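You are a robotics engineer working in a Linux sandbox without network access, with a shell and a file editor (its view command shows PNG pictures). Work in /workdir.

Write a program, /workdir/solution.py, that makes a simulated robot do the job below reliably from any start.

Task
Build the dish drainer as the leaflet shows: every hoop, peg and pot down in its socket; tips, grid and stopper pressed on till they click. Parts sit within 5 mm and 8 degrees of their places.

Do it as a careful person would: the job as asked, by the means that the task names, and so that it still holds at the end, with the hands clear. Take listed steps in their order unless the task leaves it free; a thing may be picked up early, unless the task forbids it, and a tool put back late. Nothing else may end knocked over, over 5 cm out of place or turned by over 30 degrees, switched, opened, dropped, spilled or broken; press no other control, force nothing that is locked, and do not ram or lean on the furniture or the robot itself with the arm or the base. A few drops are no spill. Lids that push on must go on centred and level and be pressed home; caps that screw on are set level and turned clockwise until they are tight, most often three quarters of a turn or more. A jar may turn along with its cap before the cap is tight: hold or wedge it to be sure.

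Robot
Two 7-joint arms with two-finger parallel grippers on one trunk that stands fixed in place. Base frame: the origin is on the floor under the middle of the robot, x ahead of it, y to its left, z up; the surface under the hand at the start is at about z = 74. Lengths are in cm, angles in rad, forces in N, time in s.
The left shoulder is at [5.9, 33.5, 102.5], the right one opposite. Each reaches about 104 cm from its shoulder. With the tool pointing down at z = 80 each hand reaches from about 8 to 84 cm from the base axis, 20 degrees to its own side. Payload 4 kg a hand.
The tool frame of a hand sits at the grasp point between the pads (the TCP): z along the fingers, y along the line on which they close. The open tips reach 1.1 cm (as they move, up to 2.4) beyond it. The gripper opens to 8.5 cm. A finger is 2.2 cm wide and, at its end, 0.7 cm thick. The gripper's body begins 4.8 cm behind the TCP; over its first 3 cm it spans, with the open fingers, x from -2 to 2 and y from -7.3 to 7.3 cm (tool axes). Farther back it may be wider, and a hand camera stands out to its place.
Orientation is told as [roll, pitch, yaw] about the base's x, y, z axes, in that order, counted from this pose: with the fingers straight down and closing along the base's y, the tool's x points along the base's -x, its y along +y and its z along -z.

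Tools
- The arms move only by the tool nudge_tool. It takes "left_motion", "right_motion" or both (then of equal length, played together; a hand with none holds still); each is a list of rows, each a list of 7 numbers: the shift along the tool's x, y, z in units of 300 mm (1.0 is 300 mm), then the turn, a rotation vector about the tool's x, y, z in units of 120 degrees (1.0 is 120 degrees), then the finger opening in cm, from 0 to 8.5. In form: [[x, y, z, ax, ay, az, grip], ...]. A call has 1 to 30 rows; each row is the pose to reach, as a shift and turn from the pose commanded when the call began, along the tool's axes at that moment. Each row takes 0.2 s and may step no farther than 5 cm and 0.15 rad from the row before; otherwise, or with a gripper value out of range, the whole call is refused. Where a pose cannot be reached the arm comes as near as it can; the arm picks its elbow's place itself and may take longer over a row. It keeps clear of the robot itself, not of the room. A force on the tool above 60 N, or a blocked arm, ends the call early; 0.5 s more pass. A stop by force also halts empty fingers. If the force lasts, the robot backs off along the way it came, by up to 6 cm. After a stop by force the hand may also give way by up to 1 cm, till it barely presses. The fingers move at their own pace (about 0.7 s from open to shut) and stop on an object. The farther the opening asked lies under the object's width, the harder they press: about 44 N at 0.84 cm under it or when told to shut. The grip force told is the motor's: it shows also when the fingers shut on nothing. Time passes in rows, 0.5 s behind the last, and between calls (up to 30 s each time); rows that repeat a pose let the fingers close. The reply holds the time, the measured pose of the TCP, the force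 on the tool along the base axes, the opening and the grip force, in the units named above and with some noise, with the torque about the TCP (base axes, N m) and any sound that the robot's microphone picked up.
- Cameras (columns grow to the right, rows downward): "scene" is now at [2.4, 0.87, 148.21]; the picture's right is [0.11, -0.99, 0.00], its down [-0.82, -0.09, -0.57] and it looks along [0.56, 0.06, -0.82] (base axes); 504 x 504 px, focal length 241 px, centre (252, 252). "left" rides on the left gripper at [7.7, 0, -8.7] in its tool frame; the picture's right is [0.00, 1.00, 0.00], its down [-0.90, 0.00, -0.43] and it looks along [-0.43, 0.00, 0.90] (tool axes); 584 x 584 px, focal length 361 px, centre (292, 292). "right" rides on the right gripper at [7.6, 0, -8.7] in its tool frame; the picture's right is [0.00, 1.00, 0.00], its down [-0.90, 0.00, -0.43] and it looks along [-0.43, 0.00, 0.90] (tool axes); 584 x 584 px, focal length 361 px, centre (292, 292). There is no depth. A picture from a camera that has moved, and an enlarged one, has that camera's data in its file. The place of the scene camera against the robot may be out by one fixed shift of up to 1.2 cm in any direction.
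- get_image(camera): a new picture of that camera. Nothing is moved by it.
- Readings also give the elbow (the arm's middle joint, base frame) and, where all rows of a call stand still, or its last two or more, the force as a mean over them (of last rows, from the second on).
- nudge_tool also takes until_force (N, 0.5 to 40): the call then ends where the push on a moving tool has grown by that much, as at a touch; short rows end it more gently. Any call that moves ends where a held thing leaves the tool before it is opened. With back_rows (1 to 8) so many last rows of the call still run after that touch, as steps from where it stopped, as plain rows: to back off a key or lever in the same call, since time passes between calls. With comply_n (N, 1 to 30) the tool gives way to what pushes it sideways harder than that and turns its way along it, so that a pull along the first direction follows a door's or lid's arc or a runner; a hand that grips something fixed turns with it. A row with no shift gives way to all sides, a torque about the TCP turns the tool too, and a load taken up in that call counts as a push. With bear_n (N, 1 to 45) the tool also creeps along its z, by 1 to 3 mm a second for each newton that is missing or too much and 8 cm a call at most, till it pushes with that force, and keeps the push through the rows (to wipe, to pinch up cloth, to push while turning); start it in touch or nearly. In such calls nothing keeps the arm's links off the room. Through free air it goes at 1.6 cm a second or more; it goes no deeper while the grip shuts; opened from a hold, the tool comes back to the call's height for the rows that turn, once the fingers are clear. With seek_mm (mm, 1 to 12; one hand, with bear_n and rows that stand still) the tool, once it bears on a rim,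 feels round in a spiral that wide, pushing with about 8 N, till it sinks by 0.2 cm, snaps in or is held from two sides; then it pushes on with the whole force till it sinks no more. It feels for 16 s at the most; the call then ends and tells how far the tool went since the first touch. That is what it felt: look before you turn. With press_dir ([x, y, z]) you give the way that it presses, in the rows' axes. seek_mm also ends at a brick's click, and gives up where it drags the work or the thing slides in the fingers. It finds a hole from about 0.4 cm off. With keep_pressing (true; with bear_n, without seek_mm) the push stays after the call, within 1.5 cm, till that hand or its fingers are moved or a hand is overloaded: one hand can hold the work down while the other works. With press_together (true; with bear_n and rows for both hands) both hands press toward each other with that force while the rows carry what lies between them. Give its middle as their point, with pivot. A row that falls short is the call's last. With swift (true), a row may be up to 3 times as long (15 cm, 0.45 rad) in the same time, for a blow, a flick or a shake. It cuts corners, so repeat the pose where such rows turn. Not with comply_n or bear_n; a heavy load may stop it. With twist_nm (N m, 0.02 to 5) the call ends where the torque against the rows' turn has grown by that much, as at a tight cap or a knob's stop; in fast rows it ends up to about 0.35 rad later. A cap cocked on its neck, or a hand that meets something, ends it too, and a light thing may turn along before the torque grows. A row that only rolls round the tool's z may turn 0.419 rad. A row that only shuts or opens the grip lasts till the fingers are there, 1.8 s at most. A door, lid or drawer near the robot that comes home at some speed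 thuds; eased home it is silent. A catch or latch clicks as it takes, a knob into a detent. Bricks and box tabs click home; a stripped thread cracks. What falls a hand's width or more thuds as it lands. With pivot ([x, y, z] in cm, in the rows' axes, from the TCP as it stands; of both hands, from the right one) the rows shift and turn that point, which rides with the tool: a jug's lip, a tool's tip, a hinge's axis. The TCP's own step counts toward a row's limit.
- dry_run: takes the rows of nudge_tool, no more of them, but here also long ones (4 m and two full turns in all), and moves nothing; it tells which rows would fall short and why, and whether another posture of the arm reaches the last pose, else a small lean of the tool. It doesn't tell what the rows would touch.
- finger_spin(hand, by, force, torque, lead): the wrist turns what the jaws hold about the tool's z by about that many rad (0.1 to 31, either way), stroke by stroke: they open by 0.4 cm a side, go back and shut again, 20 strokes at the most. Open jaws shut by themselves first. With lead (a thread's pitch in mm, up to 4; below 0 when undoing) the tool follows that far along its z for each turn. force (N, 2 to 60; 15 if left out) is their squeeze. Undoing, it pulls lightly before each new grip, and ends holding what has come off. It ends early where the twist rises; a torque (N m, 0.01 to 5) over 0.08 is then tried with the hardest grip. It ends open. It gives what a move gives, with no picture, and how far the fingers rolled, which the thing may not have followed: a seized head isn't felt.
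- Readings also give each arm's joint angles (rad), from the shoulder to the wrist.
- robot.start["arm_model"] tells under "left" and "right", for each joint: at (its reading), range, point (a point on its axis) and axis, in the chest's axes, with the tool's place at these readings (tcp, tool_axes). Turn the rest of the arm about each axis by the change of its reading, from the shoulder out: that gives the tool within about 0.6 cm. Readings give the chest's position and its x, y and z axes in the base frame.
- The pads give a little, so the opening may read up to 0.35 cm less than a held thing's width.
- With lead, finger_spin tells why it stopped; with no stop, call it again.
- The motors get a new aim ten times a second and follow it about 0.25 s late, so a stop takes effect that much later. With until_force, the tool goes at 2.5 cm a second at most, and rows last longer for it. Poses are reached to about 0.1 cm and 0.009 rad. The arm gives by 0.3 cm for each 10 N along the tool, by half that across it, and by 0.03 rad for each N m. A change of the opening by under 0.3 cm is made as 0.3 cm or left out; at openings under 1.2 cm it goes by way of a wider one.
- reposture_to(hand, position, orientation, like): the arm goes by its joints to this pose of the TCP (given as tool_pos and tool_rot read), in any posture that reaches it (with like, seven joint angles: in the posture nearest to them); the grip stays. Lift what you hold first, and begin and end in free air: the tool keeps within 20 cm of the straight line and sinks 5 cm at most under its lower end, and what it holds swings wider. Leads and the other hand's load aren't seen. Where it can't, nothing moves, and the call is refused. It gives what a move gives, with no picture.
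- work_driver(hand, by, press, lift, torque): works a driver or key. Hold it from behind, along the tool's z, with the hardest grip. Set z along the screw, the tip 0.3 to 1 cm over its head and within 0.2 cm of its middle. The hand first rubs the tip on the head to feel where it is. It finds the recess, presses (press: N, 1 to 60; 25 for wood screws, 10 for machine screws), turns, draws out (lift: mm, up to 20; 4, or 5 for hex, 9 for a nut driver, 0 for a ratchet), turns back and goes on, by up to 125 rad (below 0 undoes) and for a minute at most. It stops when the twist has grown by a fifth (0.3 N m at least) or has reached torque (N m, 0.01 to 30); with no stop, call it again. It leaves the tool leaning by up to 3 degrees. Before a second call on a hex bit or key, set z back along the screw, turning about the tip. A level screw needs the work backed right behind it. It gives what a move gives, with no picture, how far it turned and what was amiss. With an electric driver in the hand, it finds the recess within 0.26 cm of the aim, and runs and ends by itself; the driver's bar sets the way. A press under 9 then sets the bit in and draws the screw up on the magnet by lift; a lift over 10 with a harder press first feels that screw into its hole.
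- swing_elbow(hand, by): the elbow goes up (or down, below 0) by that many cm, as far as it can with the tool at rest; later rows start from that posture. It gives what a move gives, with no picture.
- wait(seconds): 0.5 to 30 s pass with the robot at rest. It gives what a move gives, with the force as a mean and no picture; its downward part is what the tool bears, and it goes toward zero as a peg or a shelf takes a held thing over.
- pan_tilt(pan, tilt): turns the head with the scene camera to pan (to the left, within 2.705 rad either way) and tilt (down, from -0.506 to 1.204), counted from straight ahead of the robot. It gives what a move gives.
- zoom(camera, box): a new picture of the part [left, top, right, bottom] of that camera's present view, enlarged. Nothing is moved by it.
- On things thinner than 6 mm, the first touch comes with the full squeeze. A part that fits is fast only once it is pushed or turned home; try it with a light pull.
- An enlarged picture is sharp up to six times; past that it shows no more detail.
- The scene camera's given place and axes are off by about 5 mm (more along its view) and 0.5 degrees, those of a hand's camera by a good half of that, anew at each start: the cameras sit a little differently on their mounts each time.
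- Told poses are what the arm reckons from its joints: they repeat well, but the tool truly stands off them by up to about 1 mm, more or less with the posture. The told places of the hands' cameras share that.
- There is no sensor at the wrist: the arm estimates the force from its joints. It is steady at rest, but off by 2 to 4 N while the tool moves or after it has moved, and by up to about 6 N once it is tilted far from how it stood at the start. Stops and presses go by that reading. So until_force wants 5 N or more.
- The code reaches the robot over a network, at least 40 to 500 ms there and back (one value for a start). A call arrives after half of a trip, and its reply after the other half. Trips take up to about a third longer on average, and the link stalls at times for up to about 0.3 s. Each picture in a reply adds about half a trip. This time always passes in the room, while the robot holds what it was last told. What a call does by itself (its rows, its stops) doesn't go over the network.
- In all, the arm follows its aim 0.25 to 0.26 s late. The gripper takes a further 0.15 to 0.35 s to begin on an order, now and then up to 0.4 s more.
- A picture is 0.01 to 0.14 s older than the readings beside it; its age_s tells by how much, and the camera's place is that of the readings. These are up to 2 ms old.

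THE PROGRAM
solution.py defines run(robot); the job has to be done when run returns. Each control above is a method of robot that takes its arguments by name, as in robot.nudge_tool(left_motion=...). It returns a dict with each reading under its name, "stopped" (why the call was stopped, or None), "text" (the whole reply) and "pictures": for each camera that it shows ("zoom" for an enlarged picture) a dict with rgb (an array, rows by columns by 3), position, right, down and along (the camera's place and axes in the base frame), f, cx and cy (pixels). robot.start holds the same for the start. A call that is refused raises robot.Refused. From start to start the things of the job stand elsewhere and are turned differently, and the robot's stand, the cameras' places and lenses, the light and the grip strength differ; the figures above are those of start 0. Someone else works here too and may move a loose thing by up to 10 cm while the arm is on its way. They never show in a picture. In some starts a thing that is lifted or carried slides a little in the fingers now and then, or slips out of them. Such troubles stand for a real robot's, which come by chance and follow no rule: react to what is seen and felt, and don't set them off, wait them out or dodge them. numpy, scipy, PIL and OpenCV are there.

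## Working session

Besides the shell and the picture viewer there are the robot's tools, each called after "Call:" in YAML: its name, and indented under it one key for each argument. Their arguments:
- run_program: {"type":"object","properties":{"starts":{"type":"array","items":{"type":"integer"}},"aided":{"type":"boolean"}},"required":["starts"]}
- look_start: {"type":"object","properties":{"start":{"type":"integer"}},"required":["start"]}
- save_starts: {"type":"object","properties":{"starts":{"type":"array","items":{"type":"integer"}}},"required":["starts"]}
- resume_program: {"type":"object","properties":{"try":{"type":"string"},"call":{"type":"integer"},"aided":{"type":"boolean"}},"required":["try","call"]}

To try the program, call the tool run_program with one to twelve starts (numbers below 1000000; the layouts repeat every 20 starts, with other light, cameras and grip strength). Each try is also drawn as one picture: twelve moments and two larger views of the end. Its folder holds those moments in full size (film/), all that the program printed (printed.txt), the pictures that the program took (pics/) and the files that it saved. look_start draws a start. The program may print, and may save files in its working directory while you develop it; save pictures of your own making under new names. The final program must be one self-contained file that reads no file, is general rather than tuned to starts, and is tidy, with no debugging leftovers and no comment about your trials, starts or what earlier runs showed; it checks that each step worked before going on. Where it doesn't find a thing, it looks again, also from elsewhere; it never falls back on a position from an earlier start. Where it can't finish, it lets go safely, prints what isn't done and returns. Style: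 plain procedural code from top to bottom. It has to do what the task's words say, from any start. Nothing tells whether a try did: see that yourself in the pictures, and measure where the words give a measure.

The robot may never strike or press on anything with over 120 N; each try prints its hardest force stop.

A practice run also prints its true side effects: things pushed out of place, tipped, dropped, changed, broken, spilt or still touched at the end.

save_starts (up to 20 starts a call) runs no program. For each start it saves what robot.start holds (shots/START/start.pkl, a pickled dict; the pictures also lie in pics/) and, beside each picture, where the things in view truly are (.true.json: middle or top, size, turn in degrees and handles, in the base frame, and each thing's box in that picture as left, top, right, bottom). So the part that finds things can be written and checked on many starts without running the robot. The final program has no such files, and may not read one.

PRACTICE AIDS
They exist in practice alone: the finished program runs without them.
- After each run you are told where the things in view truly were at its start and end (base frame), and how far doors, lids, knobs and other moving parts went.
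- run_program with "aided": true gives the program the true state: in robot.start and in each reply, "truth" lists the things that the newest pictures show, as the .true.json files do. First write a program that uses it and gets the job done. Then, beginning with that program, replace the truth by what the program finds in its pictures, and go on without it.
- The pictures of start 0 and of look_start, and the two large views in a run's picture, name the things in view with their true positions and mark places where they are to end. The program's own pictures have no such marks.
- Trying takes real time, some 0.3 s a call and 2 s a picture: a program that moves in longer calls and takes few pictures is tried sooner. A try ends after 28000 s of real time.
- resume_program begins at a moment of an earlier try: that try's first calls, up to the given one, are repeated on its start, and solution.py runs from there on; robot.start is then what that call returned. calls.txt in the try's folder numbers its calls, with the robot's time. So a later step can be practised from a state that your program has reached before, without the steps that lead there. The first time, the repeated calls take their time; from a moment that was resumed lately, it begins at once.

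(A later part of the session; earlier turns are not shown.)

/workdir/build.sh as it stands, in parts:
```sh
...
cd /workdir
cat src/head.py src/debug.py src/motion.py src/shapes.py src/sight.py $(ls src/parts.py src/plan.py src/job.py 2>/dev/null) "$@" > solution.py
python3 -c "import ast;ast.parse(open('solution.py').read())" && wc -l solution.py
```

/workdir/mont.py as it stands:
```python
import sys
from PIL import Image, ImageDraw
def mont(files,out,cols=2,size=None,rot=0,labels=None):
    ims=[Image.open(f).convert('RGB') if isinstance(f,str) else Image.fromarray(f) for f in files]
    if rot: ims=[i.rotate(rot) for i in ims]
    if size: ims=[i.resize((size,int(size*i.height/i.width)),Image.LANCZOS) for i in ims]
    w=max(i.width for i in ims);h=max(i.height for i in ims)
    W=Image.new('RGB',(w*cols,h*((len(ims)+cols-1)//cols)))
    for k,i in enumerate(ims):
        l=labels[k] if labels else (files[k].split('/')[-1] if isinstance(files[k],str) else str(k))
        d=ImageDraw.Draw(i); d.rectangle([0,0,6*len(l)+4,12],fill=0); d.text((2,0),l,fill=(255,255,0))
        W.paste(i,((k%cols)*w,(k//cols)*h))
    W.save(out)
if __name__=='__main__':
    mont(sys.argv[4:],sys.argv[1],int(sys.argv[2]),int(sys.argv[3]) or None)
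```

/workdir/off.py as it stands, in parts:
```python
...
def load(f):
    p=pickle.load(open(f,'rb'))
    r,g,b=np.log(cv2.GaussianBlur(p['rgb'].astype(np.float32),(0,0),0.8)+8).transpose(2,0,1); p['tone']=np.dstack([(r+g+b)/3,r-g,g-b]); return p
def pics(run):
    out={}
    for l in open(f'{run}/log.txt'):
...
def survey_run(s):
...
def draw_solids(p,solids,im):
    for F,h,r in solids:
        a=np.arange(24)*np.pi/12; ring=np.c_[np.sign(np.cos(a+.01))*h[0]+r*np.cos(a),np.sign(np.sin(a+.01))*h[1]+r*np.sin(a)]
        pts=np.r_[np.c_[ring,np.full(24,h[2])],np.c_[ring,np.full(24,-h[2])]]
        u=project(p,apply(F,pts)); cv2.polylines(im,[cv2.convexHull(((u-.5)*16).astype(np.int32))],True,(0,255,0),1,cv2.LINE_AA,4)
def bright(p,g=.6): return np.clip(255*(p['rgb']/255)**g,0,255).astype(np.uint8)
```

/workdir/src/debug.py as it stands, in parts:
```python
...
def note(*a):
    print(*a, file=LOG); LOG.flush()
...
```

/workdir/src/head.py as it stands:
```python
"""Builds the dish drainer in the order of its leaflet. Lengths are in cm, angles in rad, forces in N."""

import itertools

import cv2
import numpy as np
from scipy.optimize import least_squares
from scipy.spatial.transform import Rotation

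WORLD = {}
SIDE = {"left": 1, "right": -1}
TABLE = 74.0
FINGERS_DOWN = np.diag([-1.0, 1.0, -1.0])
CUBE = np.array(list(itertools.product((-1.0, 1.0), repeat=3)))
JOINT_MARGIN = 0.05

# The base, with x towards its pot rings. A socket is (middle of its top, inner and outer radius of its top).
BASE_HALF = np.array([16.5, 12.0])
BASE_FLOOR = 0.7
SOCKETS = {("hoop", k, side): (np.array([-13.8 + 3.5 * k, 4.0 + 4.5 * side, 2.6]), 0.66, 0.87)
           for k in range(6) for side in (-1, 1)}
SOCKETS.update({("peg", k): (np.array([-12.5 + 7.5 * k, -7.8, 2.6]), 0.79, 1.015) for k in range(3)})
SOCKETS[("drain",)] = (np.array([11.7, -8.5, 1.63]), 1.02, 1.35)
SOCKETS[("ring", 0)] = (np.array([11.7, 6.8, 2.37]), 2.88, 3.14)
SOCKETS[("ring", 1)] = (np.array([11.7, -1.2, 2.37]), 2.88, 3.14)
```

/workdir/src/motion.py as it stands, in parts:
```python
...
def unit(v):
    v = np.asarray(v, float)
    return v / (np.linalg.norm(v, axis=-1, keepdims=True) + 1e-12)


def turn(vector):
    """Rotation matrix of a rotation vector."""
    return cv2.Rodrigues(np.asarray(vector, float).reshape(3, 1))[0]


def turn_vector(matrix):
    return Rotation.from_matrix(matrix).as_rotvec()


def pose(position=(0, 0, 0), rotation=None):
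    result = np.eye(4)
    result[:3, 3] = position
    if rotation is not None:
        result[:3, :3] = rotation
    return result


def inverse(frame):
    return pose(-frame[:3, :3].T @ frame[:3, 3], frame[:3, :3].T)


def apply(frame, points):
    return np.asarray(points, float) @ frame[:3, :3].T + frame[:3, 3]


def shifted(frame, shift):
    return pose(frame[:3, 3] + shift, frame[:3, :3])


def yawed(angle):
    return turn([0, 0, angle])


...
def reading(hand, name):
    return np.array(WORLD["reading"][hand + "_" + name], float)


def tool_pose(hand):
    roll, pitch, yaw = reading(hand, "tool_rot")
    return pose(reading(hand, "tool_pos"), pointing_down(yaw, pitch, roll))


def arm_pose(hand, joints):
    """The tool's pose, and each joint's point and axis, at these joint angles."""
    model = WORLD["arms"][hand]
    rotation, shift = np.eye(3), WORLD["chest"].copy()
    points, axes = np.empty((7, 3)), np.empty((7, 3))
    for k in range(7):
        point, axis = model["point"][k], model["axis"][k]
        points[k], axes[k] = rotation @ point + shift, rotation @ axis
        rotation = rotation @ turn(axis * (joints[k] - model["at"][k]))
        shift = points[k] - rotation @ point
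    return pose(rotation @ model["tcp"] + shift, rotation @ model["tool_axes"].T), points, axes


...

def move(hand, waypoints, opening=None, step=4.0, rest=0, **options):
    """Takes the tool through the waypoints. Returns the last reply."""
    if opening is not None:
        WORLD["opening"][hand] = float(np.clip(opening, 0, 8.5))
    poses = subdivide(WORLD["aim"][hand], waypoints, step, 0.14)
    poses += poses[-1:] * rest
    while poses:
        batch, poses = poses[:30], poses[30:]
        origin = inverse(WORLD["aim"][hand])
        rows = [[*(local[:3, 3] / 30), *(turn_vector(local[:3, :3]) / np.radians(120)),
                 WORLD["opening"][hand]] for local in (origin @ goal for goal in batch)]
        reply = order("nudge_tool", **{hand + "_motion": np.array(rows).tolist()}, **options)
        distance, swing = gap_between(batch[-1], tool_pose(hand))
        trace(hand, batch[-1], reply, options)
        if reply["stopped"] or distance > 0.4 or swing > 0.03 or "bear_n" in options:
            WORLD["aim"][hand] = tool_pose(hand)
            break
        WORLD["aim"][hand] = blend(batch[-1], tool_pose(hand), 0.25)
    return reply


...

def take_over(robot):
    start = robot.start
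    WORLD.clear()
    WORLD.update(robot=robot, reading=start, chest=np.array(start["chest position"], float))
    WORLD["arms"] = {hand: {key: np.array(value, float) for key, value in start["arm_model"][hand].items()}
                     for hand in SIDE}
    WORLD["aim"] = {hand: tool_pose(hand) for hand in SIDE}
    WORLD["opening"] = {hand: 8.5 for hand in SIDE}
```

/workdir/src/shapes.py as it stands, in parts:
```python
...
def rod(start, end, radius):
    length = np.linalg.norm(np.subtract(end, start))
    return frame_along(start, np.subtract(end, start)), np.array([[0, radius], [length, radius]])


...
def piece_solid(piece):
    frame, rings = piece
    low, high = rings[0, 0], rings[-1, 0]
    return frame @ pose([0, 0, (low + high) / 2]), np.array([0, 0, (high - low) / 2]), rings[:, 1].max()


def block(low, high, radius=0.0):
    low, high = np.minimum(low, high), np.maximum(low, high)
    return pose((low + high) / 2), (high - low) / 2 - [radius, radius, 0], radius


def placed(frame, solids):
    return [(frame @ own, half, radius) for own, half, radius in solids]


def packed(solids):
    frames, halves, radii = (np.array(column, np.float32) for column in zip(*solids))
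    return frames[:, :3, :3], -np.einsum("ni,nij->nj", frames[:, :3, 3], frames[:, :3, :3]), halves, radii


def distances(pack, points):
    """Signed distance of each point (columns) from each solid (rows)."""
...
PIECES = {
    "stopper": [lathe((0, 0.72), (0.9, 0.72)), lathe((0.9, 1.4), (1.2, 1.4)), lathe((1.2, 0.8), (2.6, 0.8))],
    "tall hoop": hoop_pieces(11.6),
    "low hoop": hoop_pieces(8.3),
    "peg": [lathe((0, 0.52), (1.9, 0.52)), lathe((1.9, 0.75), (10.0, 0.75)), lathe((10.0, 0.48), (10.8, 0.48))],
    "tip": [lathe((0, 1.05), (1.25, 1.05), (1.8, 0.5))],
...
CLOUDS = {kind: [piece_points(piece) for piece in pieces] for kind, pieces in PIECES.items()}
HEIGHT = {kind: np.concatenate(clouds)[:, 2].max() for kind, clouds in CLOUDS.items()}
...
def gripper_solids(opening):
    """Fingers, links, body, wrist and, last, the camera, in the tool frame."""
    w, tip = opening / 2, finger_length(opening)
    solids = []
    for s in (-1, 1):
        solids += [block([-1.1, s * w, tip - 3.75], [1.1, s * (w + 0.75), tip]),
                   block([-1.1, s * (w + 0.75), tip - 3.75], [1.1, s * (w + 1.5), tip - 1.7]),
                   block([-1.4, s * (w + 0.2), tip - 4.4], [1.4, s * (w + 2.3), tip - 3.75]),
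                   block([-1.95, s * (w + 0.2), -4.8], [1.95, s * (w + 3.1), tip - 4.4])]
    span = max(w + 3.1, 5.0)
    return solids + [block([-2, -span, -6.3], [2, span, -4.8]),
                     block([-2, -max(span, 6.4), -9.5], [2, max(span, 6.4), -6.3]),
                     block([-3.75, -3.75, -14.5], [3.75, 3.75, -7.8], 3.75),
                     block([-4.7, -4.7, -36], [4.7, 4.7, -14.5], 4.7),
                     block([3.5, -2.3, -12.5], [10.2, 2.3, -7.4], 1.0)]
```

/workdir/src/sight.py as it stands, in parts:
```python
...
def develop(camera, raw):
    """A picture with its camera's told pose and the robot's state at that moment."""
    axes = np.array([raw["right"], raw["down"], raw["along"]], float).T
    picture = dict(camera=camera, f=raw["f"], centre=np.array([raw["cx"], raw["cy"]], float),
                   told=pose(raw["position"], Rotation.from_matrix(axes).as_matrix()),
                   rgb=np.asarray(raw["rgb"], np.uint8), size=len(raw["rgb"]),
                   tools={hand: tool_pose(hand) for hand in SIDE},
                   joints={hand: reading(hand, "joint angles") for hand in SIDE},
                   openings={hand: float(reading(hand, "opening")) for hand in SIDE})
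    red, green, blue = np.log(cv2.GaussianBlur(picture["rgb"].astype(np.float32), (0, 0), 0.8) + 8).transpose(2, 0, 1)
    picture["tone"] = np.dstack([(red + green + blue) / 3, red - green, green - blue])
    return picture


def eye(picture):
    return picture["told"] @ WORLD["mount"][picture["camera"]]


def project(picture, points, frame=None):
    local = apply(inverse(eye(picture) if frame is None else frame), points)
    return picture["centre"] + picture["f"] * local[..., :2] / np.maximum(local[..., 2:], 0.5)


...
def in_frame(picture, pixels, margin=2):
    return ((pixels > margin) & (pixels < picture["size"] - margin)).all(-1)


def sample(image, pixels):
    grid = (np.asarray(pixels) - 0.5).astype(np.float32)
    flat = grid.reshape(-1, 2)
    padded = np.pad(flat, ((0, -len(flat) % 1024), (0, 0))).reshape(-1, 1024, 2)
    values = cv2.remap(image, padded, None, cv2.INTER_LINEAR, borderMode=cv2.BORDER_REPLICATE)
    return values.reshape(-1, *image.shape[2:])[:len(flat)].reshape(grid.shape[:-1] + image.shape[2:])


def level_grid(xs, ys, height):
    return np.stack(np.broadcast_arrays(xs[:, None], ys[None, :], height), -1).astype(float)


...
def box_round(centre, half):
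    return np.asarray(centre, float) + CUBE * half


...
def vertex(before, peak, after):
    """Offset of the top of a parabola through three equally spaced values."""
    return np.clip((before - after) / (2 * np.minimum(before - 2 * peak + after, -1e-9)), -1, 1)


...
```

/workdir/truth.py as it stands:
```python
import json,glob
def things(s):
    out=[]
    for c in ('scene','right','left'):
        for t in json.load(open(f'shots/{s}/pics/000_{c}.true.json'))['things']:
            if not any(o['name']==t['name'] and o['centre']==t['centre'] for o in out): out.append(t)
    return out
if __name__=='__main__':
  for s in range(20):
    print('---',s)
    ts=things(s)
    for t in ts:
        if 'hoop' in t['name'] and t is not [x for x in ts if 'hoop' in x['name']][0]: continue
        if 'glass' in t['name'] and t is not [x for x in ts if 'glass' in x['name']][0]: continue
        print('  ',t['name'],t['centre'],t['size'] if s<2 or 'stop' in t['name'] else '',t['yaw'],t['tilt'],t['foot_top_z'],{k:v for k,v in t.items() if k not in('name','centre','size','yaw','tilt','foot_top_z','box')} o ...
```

```bash
cd /workdir; python3 - <<'E'
s=open('src/shapes.py').read()
a=s.index('    span = max(w + 3.1, 5.0)')
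s=s[:a]+'''    near, far = max(w + 3.1, 4.8), max(w + 2.8, 6.0)
    return solids + [block([-1.95, -near, -6.3], [1.95, near, -4.8]),
                     block([-1.95, -far, -10.5], [1.95, far, -6.3]),
                     block([-3.9, -3.9, -25], [3.9, 3.9, -7.8], 3.9),
                     block([-5.5, -5.5, -36], [5.5, 5.5, -25], 5.5),
                     block([-5.7, -1.4, -13.3], [-3, 1.4, -8.3]),
                     block([3, -4.5, -19], [7.6, 4.5, -13.5]),
                     block([4.5, -1.4, -13.5], [9.8, 1.4, -7.7])]


def robot_solids(hand, tool, opening, elbow):
    wrist = apply(tool, [0, 0, -WRIST])
    return ([piece_solid(rod(SHOULDER[hand], elbow, 6.0)), piece_solid(rod(elbow, wrist, 5.5))]
            + placed(tool, gripper_solids(opening)))


def arm_solids(hand):
    return robot_solids(hand, tool_pose(hand), reading(hand, "opening"), reading(hand, "elbow"))


def part_solids(kind, frame):
    return placed(frame, [piece_solid(piece) for piece in PIECES[kind]])


def middle_of(kind, frame):
    return apply(frame, [0, 0, HEIGHT[kind] / 2])


def lowest(kind, frame):
    return apply(frame, np.concatenate(CLOUDS[kind]))[:, 2].min()


def tilt_of(frame):
    return np.arccos(np.clip(frame[2, 2], -1, 1))


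def fixture_solids():
    """The base with its sockets, the boards and the leaflet."""
    solids = [block([*-BASE_HALF, 0], [*BASE_HALF, BASE_FLOOR], 1.5)]
    for s in (-1, 1):
        solids += [block([-BASE_HALF[0] + 1, s * BASE_HALF[1], 0], [BASE_HALF[0] - 1, s * (BASE_HALF[1] - 0.4), 1.5]),
                   block([s * BASE_HALF[0], -BASE_HALF[1] + 1, 0], [s * (BASE_HALF[0] - 0.4), BASE_HALF[1] - 1, 1.5])]
    solids += [block([x - r, y - r, 0], [x + r, y + r, z], r) for (x, y, z), _, r in SOCKETS.values()]
    solids = placed(WORLD["base"], solids)
    for frame, holders in WORLD["boards"].values():
        solids += placed(frame, [block([*-BOARD_HALF, 0], [*BOARD_HALF, BOARD_TOP], 1.0)]
                         + [block([x - r, y - r, 0], [x + r, y + r, 2.4], r) for x, y, r in holders])
    if WORLD["leaflet"] is not None:
        solids += placed(WORLD["leaflet"], [block([-0.3, -21.3, 0], [16, 21.3, 1])])
        solids += placed(WORLD["leaflet"] @ LEAFLET_LEAN, [block([-0.3, -21.3, 0], [1.5, 21.3, 30.5])])
    return solids


def scene_solids(leave_out=None):
    """Everything known to stand on the table."""
    return fixture_solids() + [solid for part in WORLD["parts"] if part is not leave_out
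                               for solid in part_solids(part["kind"], part["pose"])]


def floor_height(points):
    """Height of the table, a board or the base's floor under these points."""
    heights = np.full(np.shape(points)[:-1], TABLE)
    plates = [(frame, BOARD_HALF, BOARD_TOP) for frame, _ in WORLD["boards"].values()]
    for frame, half, top in plates + [(WORLD["base"], BASE_HALF, BASE_FLOOR)]:
        heights[(np.abs(apply(inverse(frame), points)[..., :2]) < half).all(-1)] = TABLE + top
    return heights
'''
open('src/shapes.py','w').write(s)
s=open('src/head.py').read()
s=s.replace('JOINT_MARGIN = 0.05\n','''UP = np.array([0.0, 0.0, 1.0])
SHOULDER = {hand: np.array([6.0, 33.5 * side, 102.5]) for hand, side in SIDE.items()}
UPPER_ARM, FOREARM, WRIST = 42.1, 31.4, 31.0
''')
s+='''
# The boards that hold the hoops and the pegs, with x away from the robot. A holder is (x, y, radius).
BOARD_HALF = np.array([16.0, 12.0])
BOARD_TOP = 0.8
HOOP_HOLDERS = [(x, y, 0.75) for x in (-12, -3, 3, 12) for y in (-7.5, 0, 7.5)]
PEG_HOLDERS = [(x, 0, 0.85) for x in (-11.5, -5.33, 0.85)]
LEAFLET_LEAN = np.eye(4)
LEAFLET_LEAN[:3, :3] = Rotation.from_rotvec([0, 0.52, 0]).as_matrix()

# Each kind of part: how many there are, its colour, and the tilts in degrees at which it can lie at rest.
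COUNTS = {"stopper": 1, "tall hoop": 3, "low hoop": 3, "peg": 3, "tip": 3, "cutlery pot": 1, "grid": 1, "brush pot": 1}
COLOUR = {"stopper": "black", "tall hoop": "white", "low hoop": "teal", "peg": "white", "tip": "orange",
          "cutlery pot": "white", "grid": "teal", "brush pot": "teal"}
RESTS = {"stopper": (0, 53, 113, 180), "tall hoop": (0, 90), "low hoop": (0, 90), "peg": (0, 90),
         "tip": (0, 90, 135, 180), "cutlery pot": (0, 90, 180), "grid": (0,), "brush pot": (0, 90, 180)}
# The opening of a hollow part: (its height, the way it faces along the axis, inner and outer radius of its rim).
MOUTH = {"tip": (0.0, -1, 0.55, 1.05), "cutlery pot": (9.8, 1, 2.35, 2.65), "brush pot": (6.6, 1, 2.35, 2.65)}
'''
open('src/head.py','w').write(s)
s=open('src/motion.py').read()
a=s.index('def arm_pose'); b=s.index('def move(')
s=s[:a]+s[b:]
a=s.index('def take_over')
s=s[:a]+'''def take_over(robot):
    WORLD.clear()
    WORLD.update(robot=robot, reading=robot.start, parts=[], boards={}, leaflet=None, grey={}, sounds=0)
    WORLD["aim"] = {hand: tool_pose(hand) for hand in SIDE}
    WORLD["opening"] = {hand: 8.5 for hand in SIDE}
'''
open('src/motion.py','w').write(s)
s=open('src/sight.py').read()
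s=s.replace('''                   joints={hand: reading(hand, "joint angles") for hand in SIDE},
''','''                   arms=[solid for hand in SIDE for solid in arm_solids(hand)[:-1 if hand == camera else None]],
''')
open('src/sight.py','w').write(s)
E
cat > src/parts.py <<'E'


# ---------------------------------------------------------------- finding parts

def ramp(values, zero, one):
    return np.clip((values - zero) / (one - zero), 0, 1)


def colour_map(picture, colour):
    """How much each pixel looks like the colour, judged against the grey of the base."""
    if colour not in picture:
        light, red, yellow = (picture["tone"] - WORLD["grey"][picture["camera"]]).astype(np.float32).transpose(2, 0, 1)
        warmth = (red + yellow) / 0.36
        plain = ramp(red, -0.2, -0.08)
        picture[colour] = {
            "teal": lambda: ramp(red, -0.08, -0.4),
            "orange": lambda: ramp(warmth, 1.7, 2.7),
            "wood": lambda: ramp(warmth, 0.55, 0.75) * ramp(warmth, 1.7, 1.45) * ramp(light, -1.2, -0.9),
            "black": lambda: plain * ramp(warmth, 0.85, 0.55) * ramp(light, -0.3, -0.65),
            "white": lambda: (plain * ramp(warmth, 0.95, 0.65) * ramp(light, -1.2, -0.7)
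                              * ramp(warmth + np.maximum(light, 0), 0.1, 0.3)),
        }[colour]()
    return picture[colour]


def in_sight(camera, points, pack):
    """Which points are not hidden from the camera's place by the solids."""
    lengths = np.linalg.norm(camera - points, axis=1)
    rays = (camera - points) / lengths[:, None]
    middle = points.mean(0)
    spread = np.linalg.norm(points - middle, axis=1).max() + 1.5
    near = distances(pack, np.linspace(middle, camera, int(lengths.mean() / 2) + 2)).min(1) < spread
    along, seen = np.full(len(points), 0.35), np.ones(len(points), bool)
    if near.any():
        pack = [column[near] for column in pack]
        for _ in range(24):
            todo = np.flatnonzero(seen & (along < lengths - 3))
            if not len(todo):
                break
            gaps = distances(pack, points[todo] + along[todo, None] * rays[todo]).min(0)
            seen[todo] = gaps > 0.06
            along[todo] += np.maximum(gaps, 0.25)
    return seen


def outline(picture, kind, frame, pack):
    """The visible outline of a part: its points, their pixels, their outward normals, and the share they make up."""
    camera = eye(picture)
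    starts, ends = [], []
    for cloud in CLOUDS[kind]:
        points = apply(frame, cloud)
        corners = cv2.convexHull(project(picture, points, camera).astype(np.float32), returnPoints=False).ravel()
        starts.append(points[corners])
        ends.append(points[np.roll(corners, -1)])
    firsts = np.cumsum([0] + [len(corners) for corners in starts[:-1]])
    starts, ends = np.concatenate(starts), np.concatenate(ends)
    anchors = project(picture, starts, camera)
    sides = project(picture, ends, camera) - anchors
    normals = unit(sides[:, ::-1] * [1, -1])
    run = np.r_[0, np.cumsum(np.linalg.norm(sides, axis=1))]
    count = 60 + 15 * len(firsts)
    side, share = np.divmod(np.interp((np.arange(count) + 0.5) / count * run[-1], run, np.arange(len(run))), 1)
    side = side.astype(int)
    points = starts[side] + share[:, None] * (ends - starts)[side]
    pixels = project(picture, points, camera)
    depths = (pixels + 1.5 * normals[side]) @ normals.T - (normals * anchors).sum(1)
    outer = (np.maximum.reduceat(depths, firsts, axis=1) > 0).all(1)
    seen = outer & in_frame(picture, pixels, 5)
    if seen.any():
        seen[seen] = in_sight(camera[:3, 3], points[seen], pack)
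    return points[seen], pixels[seen], normals[side][seen], seen.sum() / max(outer.sum(), 1)


def find_edges(picture, colour, pixels, normals, reach, scale):
    """For each pixel, the offset along its normal to the best edge of that colour, and how clear the edge is."""
    step = max(0.5, 0.015 * scale)
    blur = max(1.0, 0.035 * scale) / step
    side = int(np.ceil(max(2.0, 0.1 * scale) / step))
    count = int(np.ceil(max(reach * scale, 1.5) / step)) + 1
    offsets = np.arange(-count - 2 * side, count + 2 * side + 1) * step
    lines = pixels[:, None] + offsets[:, None] * normals[:, None]
    profile = sample(picture["rgb"], lines).astype(np.float32) + 8
    profile = cv2.GaussianBlur(profile / profile.mean(1, keepdims=True), (2 * int(2.5 * blur) + 1, 1), blur)
    slope = np.gradient(profile, axis=1) * 3.5 * blur
    grey = slope.mean(-1)
    strength = np.sqrt(grey ** 2 + 5 * ((slope - grey[..., None]) ** 2).sum(-1))
    likeness = cv2.blur(sample(colour_map(picture, colour), lines), (side | 1, 1))
    inside, outside = likeness[:, side:-3 * side], likeness[:, 3 * side:-side]
    floor, tolerance = (0.3, 0.5) if colour == "white" else (0.0, 0.85)
    strength, offsets = strength[:, 2 * side:-2 * side], offsets[2 * side:-2 * side]
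    clarity = strength / (strength + 0.15) * (floor + (1 - floor) * inside) * (1 - tolerance * outside)
    before, peak, after = strength[:, :-2], strength[:, 1:-1], strength[:, 2:]
    clarity = clarity[:, 1:-1] * (peak >= before) * (peak >= after)
    best = (clarity * np.exp(-0.7 * (offsets[1:-1] / offsets[-1]) ** 2)).argmax(1)
    at = np.arange(len(best)), best
    return offsets[1:-1][best] + step * vertex(before[at], peak[at], after[at]), clarity[at]


def belief(frame, shifts, turns, axes=np.eye(3), pivot=None):
    """What is known of a pose beforehand: its spreads along and about the axes, turning about the pivot."""
    return frame, np.r_[shifts, turns], axes, frame[:3, 3] if pivot is None else np.asarray(pivot, float)


def blockers(pictures, leave_out=None):
    solids = scene_solids(leave_out)
    return [(picture, packed(solids + picture["arms"])) for picture in pictures]


def fit_part(kind, views, prior, reaches, frame=None):
    """The pose at which the part's outline lies best on the edges in the pictures."""
    expected, spreads, axes, pivot = prior
    frame = expected if frame is None else frame
    grip = apply(inverse(expected), pivot)
    stiffness = np.kron(np.eye(2), axes.T) / spreads[:, None]
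    size = 6 + 2 * len(views)
    for reach in reaches:
        centre = apply(frame, grip)
        rows, misses, weights = [np.zeros((0, size))], [[]], [[]]
        for k, (picture, pack) in enumerate(views):
            points, pixels, normals, share = outline(picture, kind, frame, pack)
            if len(points) < 6:
                continue
            camera = eye(picture)
            local = apply(inverse(camera), points)
            scale = picture["f"] / local[:, 2]
            offsets, clarity = find_edges(picture, COLOUR[kind], pixels, normals, reach, scale.mean())
            ways = np.c_[normals, -(normals * local[:, :2]).sum(1) / local[:, 2]] @ camera[:3, :3].T
            row = np.zeros((len(points), size))
            row[:, :3], row[:, 3:6], row[:, 6 + 2 * k:8 + 2 * k] = ways, np.cross(points - centre, ways), normals
            rows.append(row)
            misses.append(offsets / scale)
            weights.append(clarity ** 2 * share * 60 / len(points) / (0.03 ** 2 + (0.5 / scale) ** 2))
        rows, misses, weights = np.concatenate(rows), np.concatenate(misses), np.concatenate(weights)
        held = np.diag(np.r_[np.zeros(6), np.full(size - 6, 1 / 0.06 ** 2)])
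        held[:6, :6] = stiffness.T @ stiffness
        pull = -held[:, :6] @ np.r_[centre - pivot, turn_vector(frame[:3, :3] @ expected[:3, :3].T)]
        change = np.zeros(size)
        for width in np.geomspace(reach, max(reach / 4, 0.04), 5):
            trust = weights / (1 + ((misses - rows @ change) / width) ** 2) ** 2
            change = np.linalg.solve(rows.T * trust @ rows + held, rows.T @ (trust * misses) + pull)
        rotation = turn(change[3:6]) @ frame[:3, :3]
        frame = pose(centre + change[:3] - rotation @ grip, rotation)
    return frame


def hollowness(kind, views, frame):
    """Above zero if the part's mouth looks darker than its rim, and its other end does not."""
    height, facing, inner, outer = MOUTH[kind]
    angles = np.arange(16) * np.pi / 8
    circle = np.c_[np.cos(angles), np.sin(angles), np.zeros(16)]
    total, weight = 0.0, 0.1
    for sign in (1, -1):
        end = frame @ pose([0, 0, height if sign > 0 else HEIGHT[kind] - height])
        rim, hole = apply(end, circle * (inner + outer) / 2), apply(end, circle * inner * 0.55)
        for picture, pack in views:
            camera = eye(picture)[:3, 3]
            squareness = sign * facing * end[:3, 2] @ unit(camera - end[:3, 3])
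            pixels = project(picture, np.r_[rim, hole])
            if squareness > 0.15 and in_frame(picture, pixels).all() and in_sight(camera, hole, pack).all():
                light = sample(picture["tone"], pixels)[:, 0]
                total += sign * squareness * np.clip((light[:16].mean() - light[16:].mean() - 0.12) / 0.15, -1, 1)
                weight += squareness
    return total / weight


def match(kind, views, frame):
    """How well the pictures bear out the part at this pose (0 to 1), and how many whole outlines that rests on."""
    total, weight = 0.0, 0.0
    for picture, pack in views:
        points, pixels, normals, share = outline(picture, kind, frame, pack)
        if len(points) >= 6:
            scale = picture["f"] / np.linalg.norm(points.mean(0) - eye(picture)[:3, 3])
            offsets, clarity = find_edges(picture, COLOUR[kind], pixels, normals, 0.22, scale)
            shift = np.linalg.solve(normals.T * clarity @ normals + 0.05 * len(points) * np.eye(2),
                                    normals.T @ (clarity * offsets))
            near = np.exp(-0.5 * (offsets - normals @ shift) ** 2 / ((0.06 * scale) ** 2 + 0.5 ** 2))
            total += share * np.mean(ramp(clarity, 0.08, 0.35) * near)
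            weight += share
    return total / (weight + 0.02), weight


def resting(kind, rotation, position, floor):
    """The pose with this rotation, its middle over the position, and its lowest point on the floor."""
    frame = pose(-rotation @ [0, 0, HEIGHT[kind] / 2], rotation)
    return shifted(frame, [position[0], position[1], floor - lowest(kind, frame)])


def rest_rotations(kind):
    rotations = []
    for tilt in np.radians(RESTS[kind]):
        upright = abs(np.sin(tilt)) < 0.01
        if "hoop" in kind:
            headings = np.arange(12 if upright else 24) * np.pi / 12
        else:
            headings = [0] if upright else np.arange(0, 2 * np.pi, np.pi / (4 if HEIGHT[kind] < 3 else 8))
        rotations += [yawed(heading) @ turn([0, tilt, 0]) for heading in headings]
    return rotations


def colour_volume(pictures, colour, xs, ys, zs):
    """For each place in a block of space, how well the pictures agree that it has the colour."""
    points = np.stack(np.meshgrid(zs, xs, ys, indexing="ij"), -1)[..., [1, 2, 0]].astype(np.float32)
    total, count = np.zeros(points.shape[:3], np.float32), np.full(points.shape[:3], 0.3, np.float32)
    for picture in pictures:
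        pixels = project(picture, points)
        seen = in_frame(picture, pixels) & (sample(arm_mask(picture), pixels) < 0.5)
        total += seen * sample(colour_map(picture, colour), pixels)
        count += seen
    return total / count


def arm_mask(picture):
    """Where the robot itself shows in the picture."""
    if "mask" not in picture:
        picture["mask"] = np.zeros((picture["size"],) * 2, np.float32)
        camera = eye(picture)
        for frame, half, radius in picture["arms"]:
            local = apply(inverse(camera) @ frame, surface_points(half, radius, 2.0))
            pixels = project(picture, local[local[:, 2] > 1], np.eye(4))
            if len(pixels) > 2:
                cv2.fillConvexPoly(picture["mask"], cv2.convexHull(pixels.astype(np.int32)), 1)
    return picture["mask"]


def probe_points(kind):
    """Points within the part, and points a little outside it."""
    pack = packed(part_solids(kind, np.eye(4)))
    points = np.random.default_rng(0).uniform([-4.5, -7, -1.5], [4.5, 7, HEIGHT[kind] + 1.5], (30000, 3))
    depth = distances(pack, points).min(0)
    return points[(depth < -0.25) & (depth > -0.9)][:40], points[(depth > 0.9) & (depth < 1.4)][:60]


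def likely_places(kind, pictures, low, high, count):
    """The places where the colours suggest the part, each with the poses worth trying there."""
    cell, pad = 0.5, 20
    xs, ys = (np.arange(low[k] - pad * cell, high[k] + pad * cell, cell) for k in (0, 1))
    zs = TABLE + 0.25 + np.arange(0, max(HEIGHT[kind] + 1, 6 if "pot" in kind else 3), cell)
    volume = colour_volume(pictures, COLOUR[kind], xs, ys, zs) ** 2
    grid = level_grid(xs[pad:-pad], ys[pad:-pad], TABLE)
    floors = floor_height(grid)
    inner, outer = probe_points(kind)
    rotations, maps = rest_rotations(kind), []
    for rotation in rotations:
        frame = resting(kind, rotation, (0, 0), 0.4)
        shell = apply(frame, outer)
        shell = shell[(shell[:, 2] > 0.4) & (shell[:, 2] < zs[-1] - TABLE)]
        means = [sum(volume[min(k, len(zs) - 1), pad + i:i - pad, pad + j:j - pad]
                     for i, j, k in np.round((points - [0, 0, 0.25]) / cell).astype(int)) / len(points)
                 for points in (apply(frame, inner), shell)]
        maps.append(means[0] - 0.8 * means[1])
    maps = np.array(maps) * on_table(grid)
    for part in WORLD["parts"]:
        if COLOUR[part["kind"]] == COLOUR[kind]:
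            maps[:, np.linalg.norm(grid - middle_of(part["kind"], part["pose"]), axis=-1, ord=None) < 0] = 0
    places = []
    while len(places) < count and maps.max() > 0.08:
        _, i, j = np.unravel_index(maps.argmax(), maps.shape)
        near = np.linalg.norm(grid - grid[i, j], axis=-1) < (1.6 if kind in ("tip", "stopper", "peg") else 3.0)
        scores, cells = maps[:, near].max(1), maps[:, near].argmax(1)
        chosen = [n for n in np.argsort(-scores) if HEIGHT[kind] < 3 or scores[n] > 0.75 * scores.max()]
        places.append((scores.max(), [resting(kind, rotations[n], grid[near][cells[n]], floors[near][cells[n]])
                                      for n in chosen[:18 if HEIGHT[kind] < 3 else 4]]))
        maps[:, near] = 0
    return places
E
cat >> src/shapes.py <<'E'


def surface_points(half, radius, spacing):
    """Points all over a solid's surface, in its own frame."""
    size = half + [radius, radius, 0]
    counts = np.ceil(2 * size / spacing).astype(int) + 1
    grid = np.stack(np.meshgrid(*(np.linspace(-1, 1, count) for count in counts), indexing="ij"), -1).reshape(-1, 3)
    points = grid[np.abs(grid).max(1) > 0.999] * size
    core = np.clip(points[:, :2], -half[:2], half[:2])
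    out = points[:, :2] - core
    points[:, :2] = core + out * np.minimum(1, radius / (np.linalg.norm(out, axis=1, keepdims=True) + 1e-9))
    return points
E
```

```text
(no output)
```

```bash
cd /workdir; python3 - <<'E'
s=open('src/parts.py').read()
a=s.index('def colour_volume'); b=s.index('def probe_points')
s=s[:a]+'''def cover(picture, solids):
    """Where the solids show in the picture."""
    mask = np.zeros((picture["size"],) * 2, np.float32)
    view = inverse(eye(picture))
    for frame, half, radius in solids:
        local = apply(view @ frame, surface_points(half + 0.1, radius, max(radius / 2, half.max() / 3)))
        pixels = project(picture, local[local[:, 2] > 1], np.eye(4))
        if len(pixels) > 2:
            cv2.fillConvexPoly(mask, cv2.convexHull(pixels.astype(np.int32)), 1)
    return mask


def colour_volume(pictures, colour, xs, ys, zs):
    """For each place in a block of space, how well the pictures agree that something unknown has the colour."""
    points = np.stack(np.meshgrid(zs, xs, ys, indexing="ij"), -1)[..., [1, 2, 0]]
    known = leaflet_solids()[:1] + [solid for part in WORLD["parts"] for solid in part_solids(part["kind"], part["pose"])]
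    total, count = np.zeros(points.shape[:3], np.float32), np.full(points.shape[:3], 0.5, np.float32)
    for picture in pictures:
        free = 1 - cover(picture, known + picture["arms"])
        free[[0, -1]] = free[:, [0, -1]] = 0
        both = sample(np.dstack([free * colour_map(picture, colour), free]), project(picture, points))
        total += both[..., 0]
        count += both[..., 1]
    return total / count


'''+s[b:]
a=s.index('    for part in WORLD["parts"]:\n        if COLOUR'); b=s.index('    places = []')
s=s[:a]+s[b:]
s=s.replace('maps = np.array(maps) * on_table(grid)','maps = np.array(maps) * (table_margin(grid) > 0)')
s=s.replace('''    floors = floor_height(grid)
''','').replace('grid[near][cells[n]], floors[near][cells[n]])','grid[near][cells[n]], TABLE + 0.4)')
s+='''

def stands_in_holder(kind, frame):
    return ("hoop" in kind or kind == "peg") and tilt_of(frame) < 0.3


def rest_pose(kind, views, frames):
    """The best fit among the part's ways of resting that start from these poses, as (score, pose)."""
    def judged(frame):
        score, weight = match(kind, views, frame)
        hollow = hollowness(kind, views, frame) if kind in MOUTH and score > 0.2 else 0.0
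        return score * min(1.0, weight / 0.6) + 0.06 * hollow

    def fitted(frame, rise, lean, reaches):
        prior = belief(frame, [2, 2, rise], [lean, lean, 0.5], pivot=middle_of(kind, frame))
        frame = fit_part(kind, views, prior, reaches)
        return judged(frame), frame

    rough = sorted((fitted(frame, 0.4, 0.02, (0.9, 0.5)) for frame in frames), key=lambda fit: -fit[0])
    fits = []
    for score, frame in rough[:3]:
        tilt = min(np.radians(RESTS[kind]), key=lambda rest: abs(rest - tilt_of(frame)))
        rotation = turn(unit(np.cross(UP, frame[:3, 2])) * (tilt - tilt_of(frame))) @ frame[:3, :3]
        middle = middle_of(kind, frame)
        floors = floor_height(box_round(middle, min(HEIGHT[kind] / 2, 2.5) + 0.5))
        for floor in {TABLE + BOARD_TOP} if stands_in_holder(kind, frame) else set(floors):
            fits.append(fitted(resting(kind, rotation, middle, floor), 0.02, 0.003, (0.5, 0.3, 0.2)))
    score, frame = max(fits, key=lambda fit: fit[0])
    if score > 0.15:
        leaning = max((fitted(start, 0.5, 0.6, (0.7, 0.5, 0.3, 0.2, 0.2)) for start in (frame, rough[0][1])),
                      key=lambda fit: fit[0])
        lean = np.arccos(np.clip(leaning[1][:3, 2] @ frame[:3, 2], -1, 1))
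        if leaning[0] > score + 0.03 and lean > (0.25 if HEIGHT[kind] < 3 and kind != "grid" else 0.06):
            return leaning
    return score, frame


def search(kind, pictures, low, high, wanted):
    """Adds up to so many parts of the kind, found between the corners of a stretch of table, to the known ones."""
    views = blockers(pictures)
    fits = []
    for strength, frames in likely_places(kind, pictures, low, high, wanted + 3):
        if sum(score > 0.6 for score, _ in fits) < wanted:
            fits.append(rest_pose(kind, views, frames))
            note("  fit", kind, round(float(strength), 2), round(fits[-1][0], 2), middle_of(kind, fits[-1][1]), round(np.degrees(tilt_of(fits[-1][1]))))
    found = []
    for score, frame in sorted(fits, key=lambda fit: -fit[0]):
        taken = [solid for part in WORLD["parts"] for solid in part_solids(part["kind"], part["pose"])]
        free = not taken or np.mean(distances(packed(taken), apply(frame, probe_points(kind)[0])).min(0) < 0) < 0.3
        if score > 0.35 and free and len(found) < wanted:
            found.append(dict(kind=kind, pose=frame, place=None, score=score))
            WORLD["parts"].append(found[-1])
    return found


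# ---------------------------------------------------------------- table, leaflet and boards

def note_grey(picture):
    """Takes the colour of the base's floor as this camera's grey."""
    floor = level_grid(np.arange(-14.0, 8), np.array([-4.0, -3, 3, 4, 5]), BASE_FLOOR).reshape(-1, 3)
    WORLD["grey"][picture["camera"]] = np.median(sample(picture["tone"], project(picture, apply(WORLD["base"], floor))), 0)


def find_table(pictures):
    """Maps how far each place is from the table's edge, and from anything that is not bare wood."""
    grid = level_grid(np.arange(0.0, 100), np.arange(-90.0, 90), TABLE)
    wood = np.max([sample(colour_map(picture, "wood") * (1 - cover(picture, picture["arms"])), project(picture, grid))
                   for picture in pictures], 0)
    wood = cv2.morphologyEx((wood > 0.5).astype(np.uint8), cv2.MORPH_OPEN, np.ones((3, 3)))
    _, labels, sizes, _ = cv2.connectedComponentsWithStats(wood)
    top = np.zeros_like(wood)
    cv2.fillConvexPoly(top, cv2.convexHull(cv2.findNonZero((labels == 1 + sizes[1:, 4].argmax()).astype(np.uint8))), 1)
    WORLD["table"] = np.dstack([cv2.distanceTransform(np.pad(mask, 1), cv2.DIST_L2, 5)[1:-1, 1:-1]
                                for mask in (top, wood & top)])


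def table_margin(points, layer=0):
    return sample(WORLD["table"], np.asarray(points)[..., 1::-1] + [90.5, 0.5])[..., layer]


def find_leaflet(picture):
    """The pose of the leaflet's lower edge, from its pale margin against the table and the wall."""
    paleness = picture["tone"] @ np.float32([0.5, -1, -1])
    along = np.linspace(-1, 1, 25)
    edge = np.r_[np.c_[21 * along, 0 * along], np.c_[21.1 + 0 * along, 15 + 14 * along],
                 np.c_[-21.1 + 0 * along, 15 + 14 * along]]
    inwards = np.repeat([[0, 1.0], [-1, 0], [1, 0]], 25, axis=0)
    places = level_grid(WORLD["base"][0, 3] + np.arange(12, 40, 0.4), np.arange(-30, 40, 0.4), TABLE)
    best = (0.08, None)
    for angle in np.arange(-0.4, 0.41, 0.02):
        frame = pose(rotation=yawed(angle)) @ LEAFLET_LEAN
        inner, outer = (sample(paleness, project(picture, places[:, :, None] + apply(
            frame, np.c_[np.zeros(75), edge + depth * inwards]))) for depth in (0.45, -0.9))
        score = np.clip(inner - outer, -0.2, 0.3).mean(-1)
        if score.max() > best[0]:
            best = (score.max(), pose(places.reshape(-1, 3)[score.argmax()], yawed(angle)))
    note("leaflet", best[0], best[1] is not None and (best[1][:2, 3], np.arctan2(best[1][1, 0], best[1][0, 0])))
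    return best[1]


def find_boards():
    """Places the two boards under the hoops and pegs that stand in them."""
    standing = [part for part in WORLD["parts"] if part["place"] is None and stands_in_holder(part["kind"], part["pose"])]
    hoops = [part["pose"] for part in standing if "hoop" in part["kind"]]
    pegs = sorted((part["pose"][:3, 3] for part in standing if part["kind"] == "peg"), key=lambda foot: foot[0])
    if len(hoops) == 6:
        way = sum(frame[:3, 1] * np.sign(frame[0, 1]) for frame in hoops)
        middle = np.mean([frame[:2, 3] for frame in hoops], 0)
        WORLD["boards"]["hoops"] = pose([*middle, TABLE], yawed(np.arctan2(way[1], way[0]))), HOOP_HOLDERS
    if len(pegs) == 3:
        way = unit(pegs[2] - pegs[0])
        middle = np.mean(pegs, 0) - PEG_HOLDERS[1][0] * way
        WORLD["boards"]["pegs"] = pose([*middle[:2], TABLE], yawed(np.arctan2(way[1], way[0]))), PEG_HOLDERS
'''
open('src/parts.py','w').write(s)
s=open('src/shapes.py').read()
a=s.index('    if WORLD["leaflet"] is not None:'); b=s.index('def scene_solids')
s=s[:a]+'''    return solids + leaflet_solids()


def leaflet_solids():
    if WORLD["leaflet"] is None:
        return []
    return (placed(WORLD["leaflet"] @ LEAFLET_LEAN, [block([-0.4, -21.5, 0], [1.5, 21.5, 30.5])])
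            + placed(WORLD["leaflet"], [block([0, -21.5, 0], [16, 21.5, 1])]))


'''+s[b:]
open('src/shapes.py','w').write(s)
s=open('off.py').read()
s=s.replace("p['tone']=np.dstack([(r+g+b)/3,r-g,g-b]); return p","""p['tone']=np.dstack([(r+g+b)/3,r-g,g-b])
    if 'arms' not in p: p['arms']=[x for h in SIDE for x in robot_solids(h,p['tools'][h],p['openings'][h],high_elbow(h,apply(p['tools'][h],[0,0,-WRIST])))[:-1 if h==p['camera'] else None]]
    return p""")
s+='''
def draw_part(p,kind,F,im,col=(255,0,255)):
    pts,u,n,sh=outline(p,kind,F,packed(p['arms']))
    for x in u: cv2.circle(im,tuple(((x-.5)*16).astype(int).tolist()),12,col,-1,cv2.LINE_AA,4)
def prepare(s):
    P,T=survey_run(s)
    for n in ('scene_base','cal_left0','cal_right0'): note_grey(load(P[n][0]))
    return P,T
'''
open('off.py','w').write(s)
E
cat > src/plan.py <<'E'


# ---------------------------------------------------------------- reach

def high_elbow(hand, wrist):
    """Where the elbow is when it stands highest."""
    span = np.clip(np.linalg.norm(wrist - SHOULDER[hand], axis=-1, keepdims=True), 12, UPPER_ARM + FOREARM - 0.01)
    way = unit(wrist - SHOULDER[hand])
    along = (UPPER_ARM ** 2 - FOREARM ** 2 + span ** 2) / (2 * span)
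    return SHOULDER[hand] + along * way + np.sqrt(UPPER_ARM ** 2 - along ** 2) * unit(UP - way * way[..., 2:])
E
cat > t7.py <<'E'
exec(open('off.py').read())
ims=[]
for s in range(20):
    P,T=prepare(s); p=load(P['scene'][0]); t0=time.time(); find_table([p]); WORLD['leaflet']=find_leaflet(p)
    im=bright(p,.8); draw_solids(p,leaflet_solids()[:1],im)
    g=level_grid(np.arange(0.,100),np.arange(-90.,90),TABLE)
    for m,c in ((np.abs(table_margin(g)-1)<.5,(255,0,0)),(table_margin(g,1)>6,(0,0,255))):
        u=project(p,g[m]).astype(int).clip(0,503); im[u[:,1],u[:,0]]=c
    ims.append(im[90:400])
print(time.time()-t0); mont(ims,'v/a.png',4,420)
E
python3 t7.py | cut -c1-24 | tr '\n' ' '
```

```text
leaflet 0.29342863 (arra leaflet 0.29589888 (arra leaflet 0.2965692 (array leaflet 0.2633704 (array leaflet 0.29539576 (arra leaflet 0.2844653 (array leaflet 0.29687664 (arra leaflet 0.29011905 (arra leaflet 0.2915512 (array leaflet 0.29636165 (arra leaflet 0.29462668 (arra leaflet 0.29756987 (arra leaflet 0.29572675 (arra leaflet 0.2895862 (array leaflet 0.29064423 (arra leaflet 0.2937047 (array leaflet 0.2687851 (array leaflet 0.2897104 (array leaflet 0.29078665 (arra leaflet 0.28954354 (arra 3.0348238945007324 
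```

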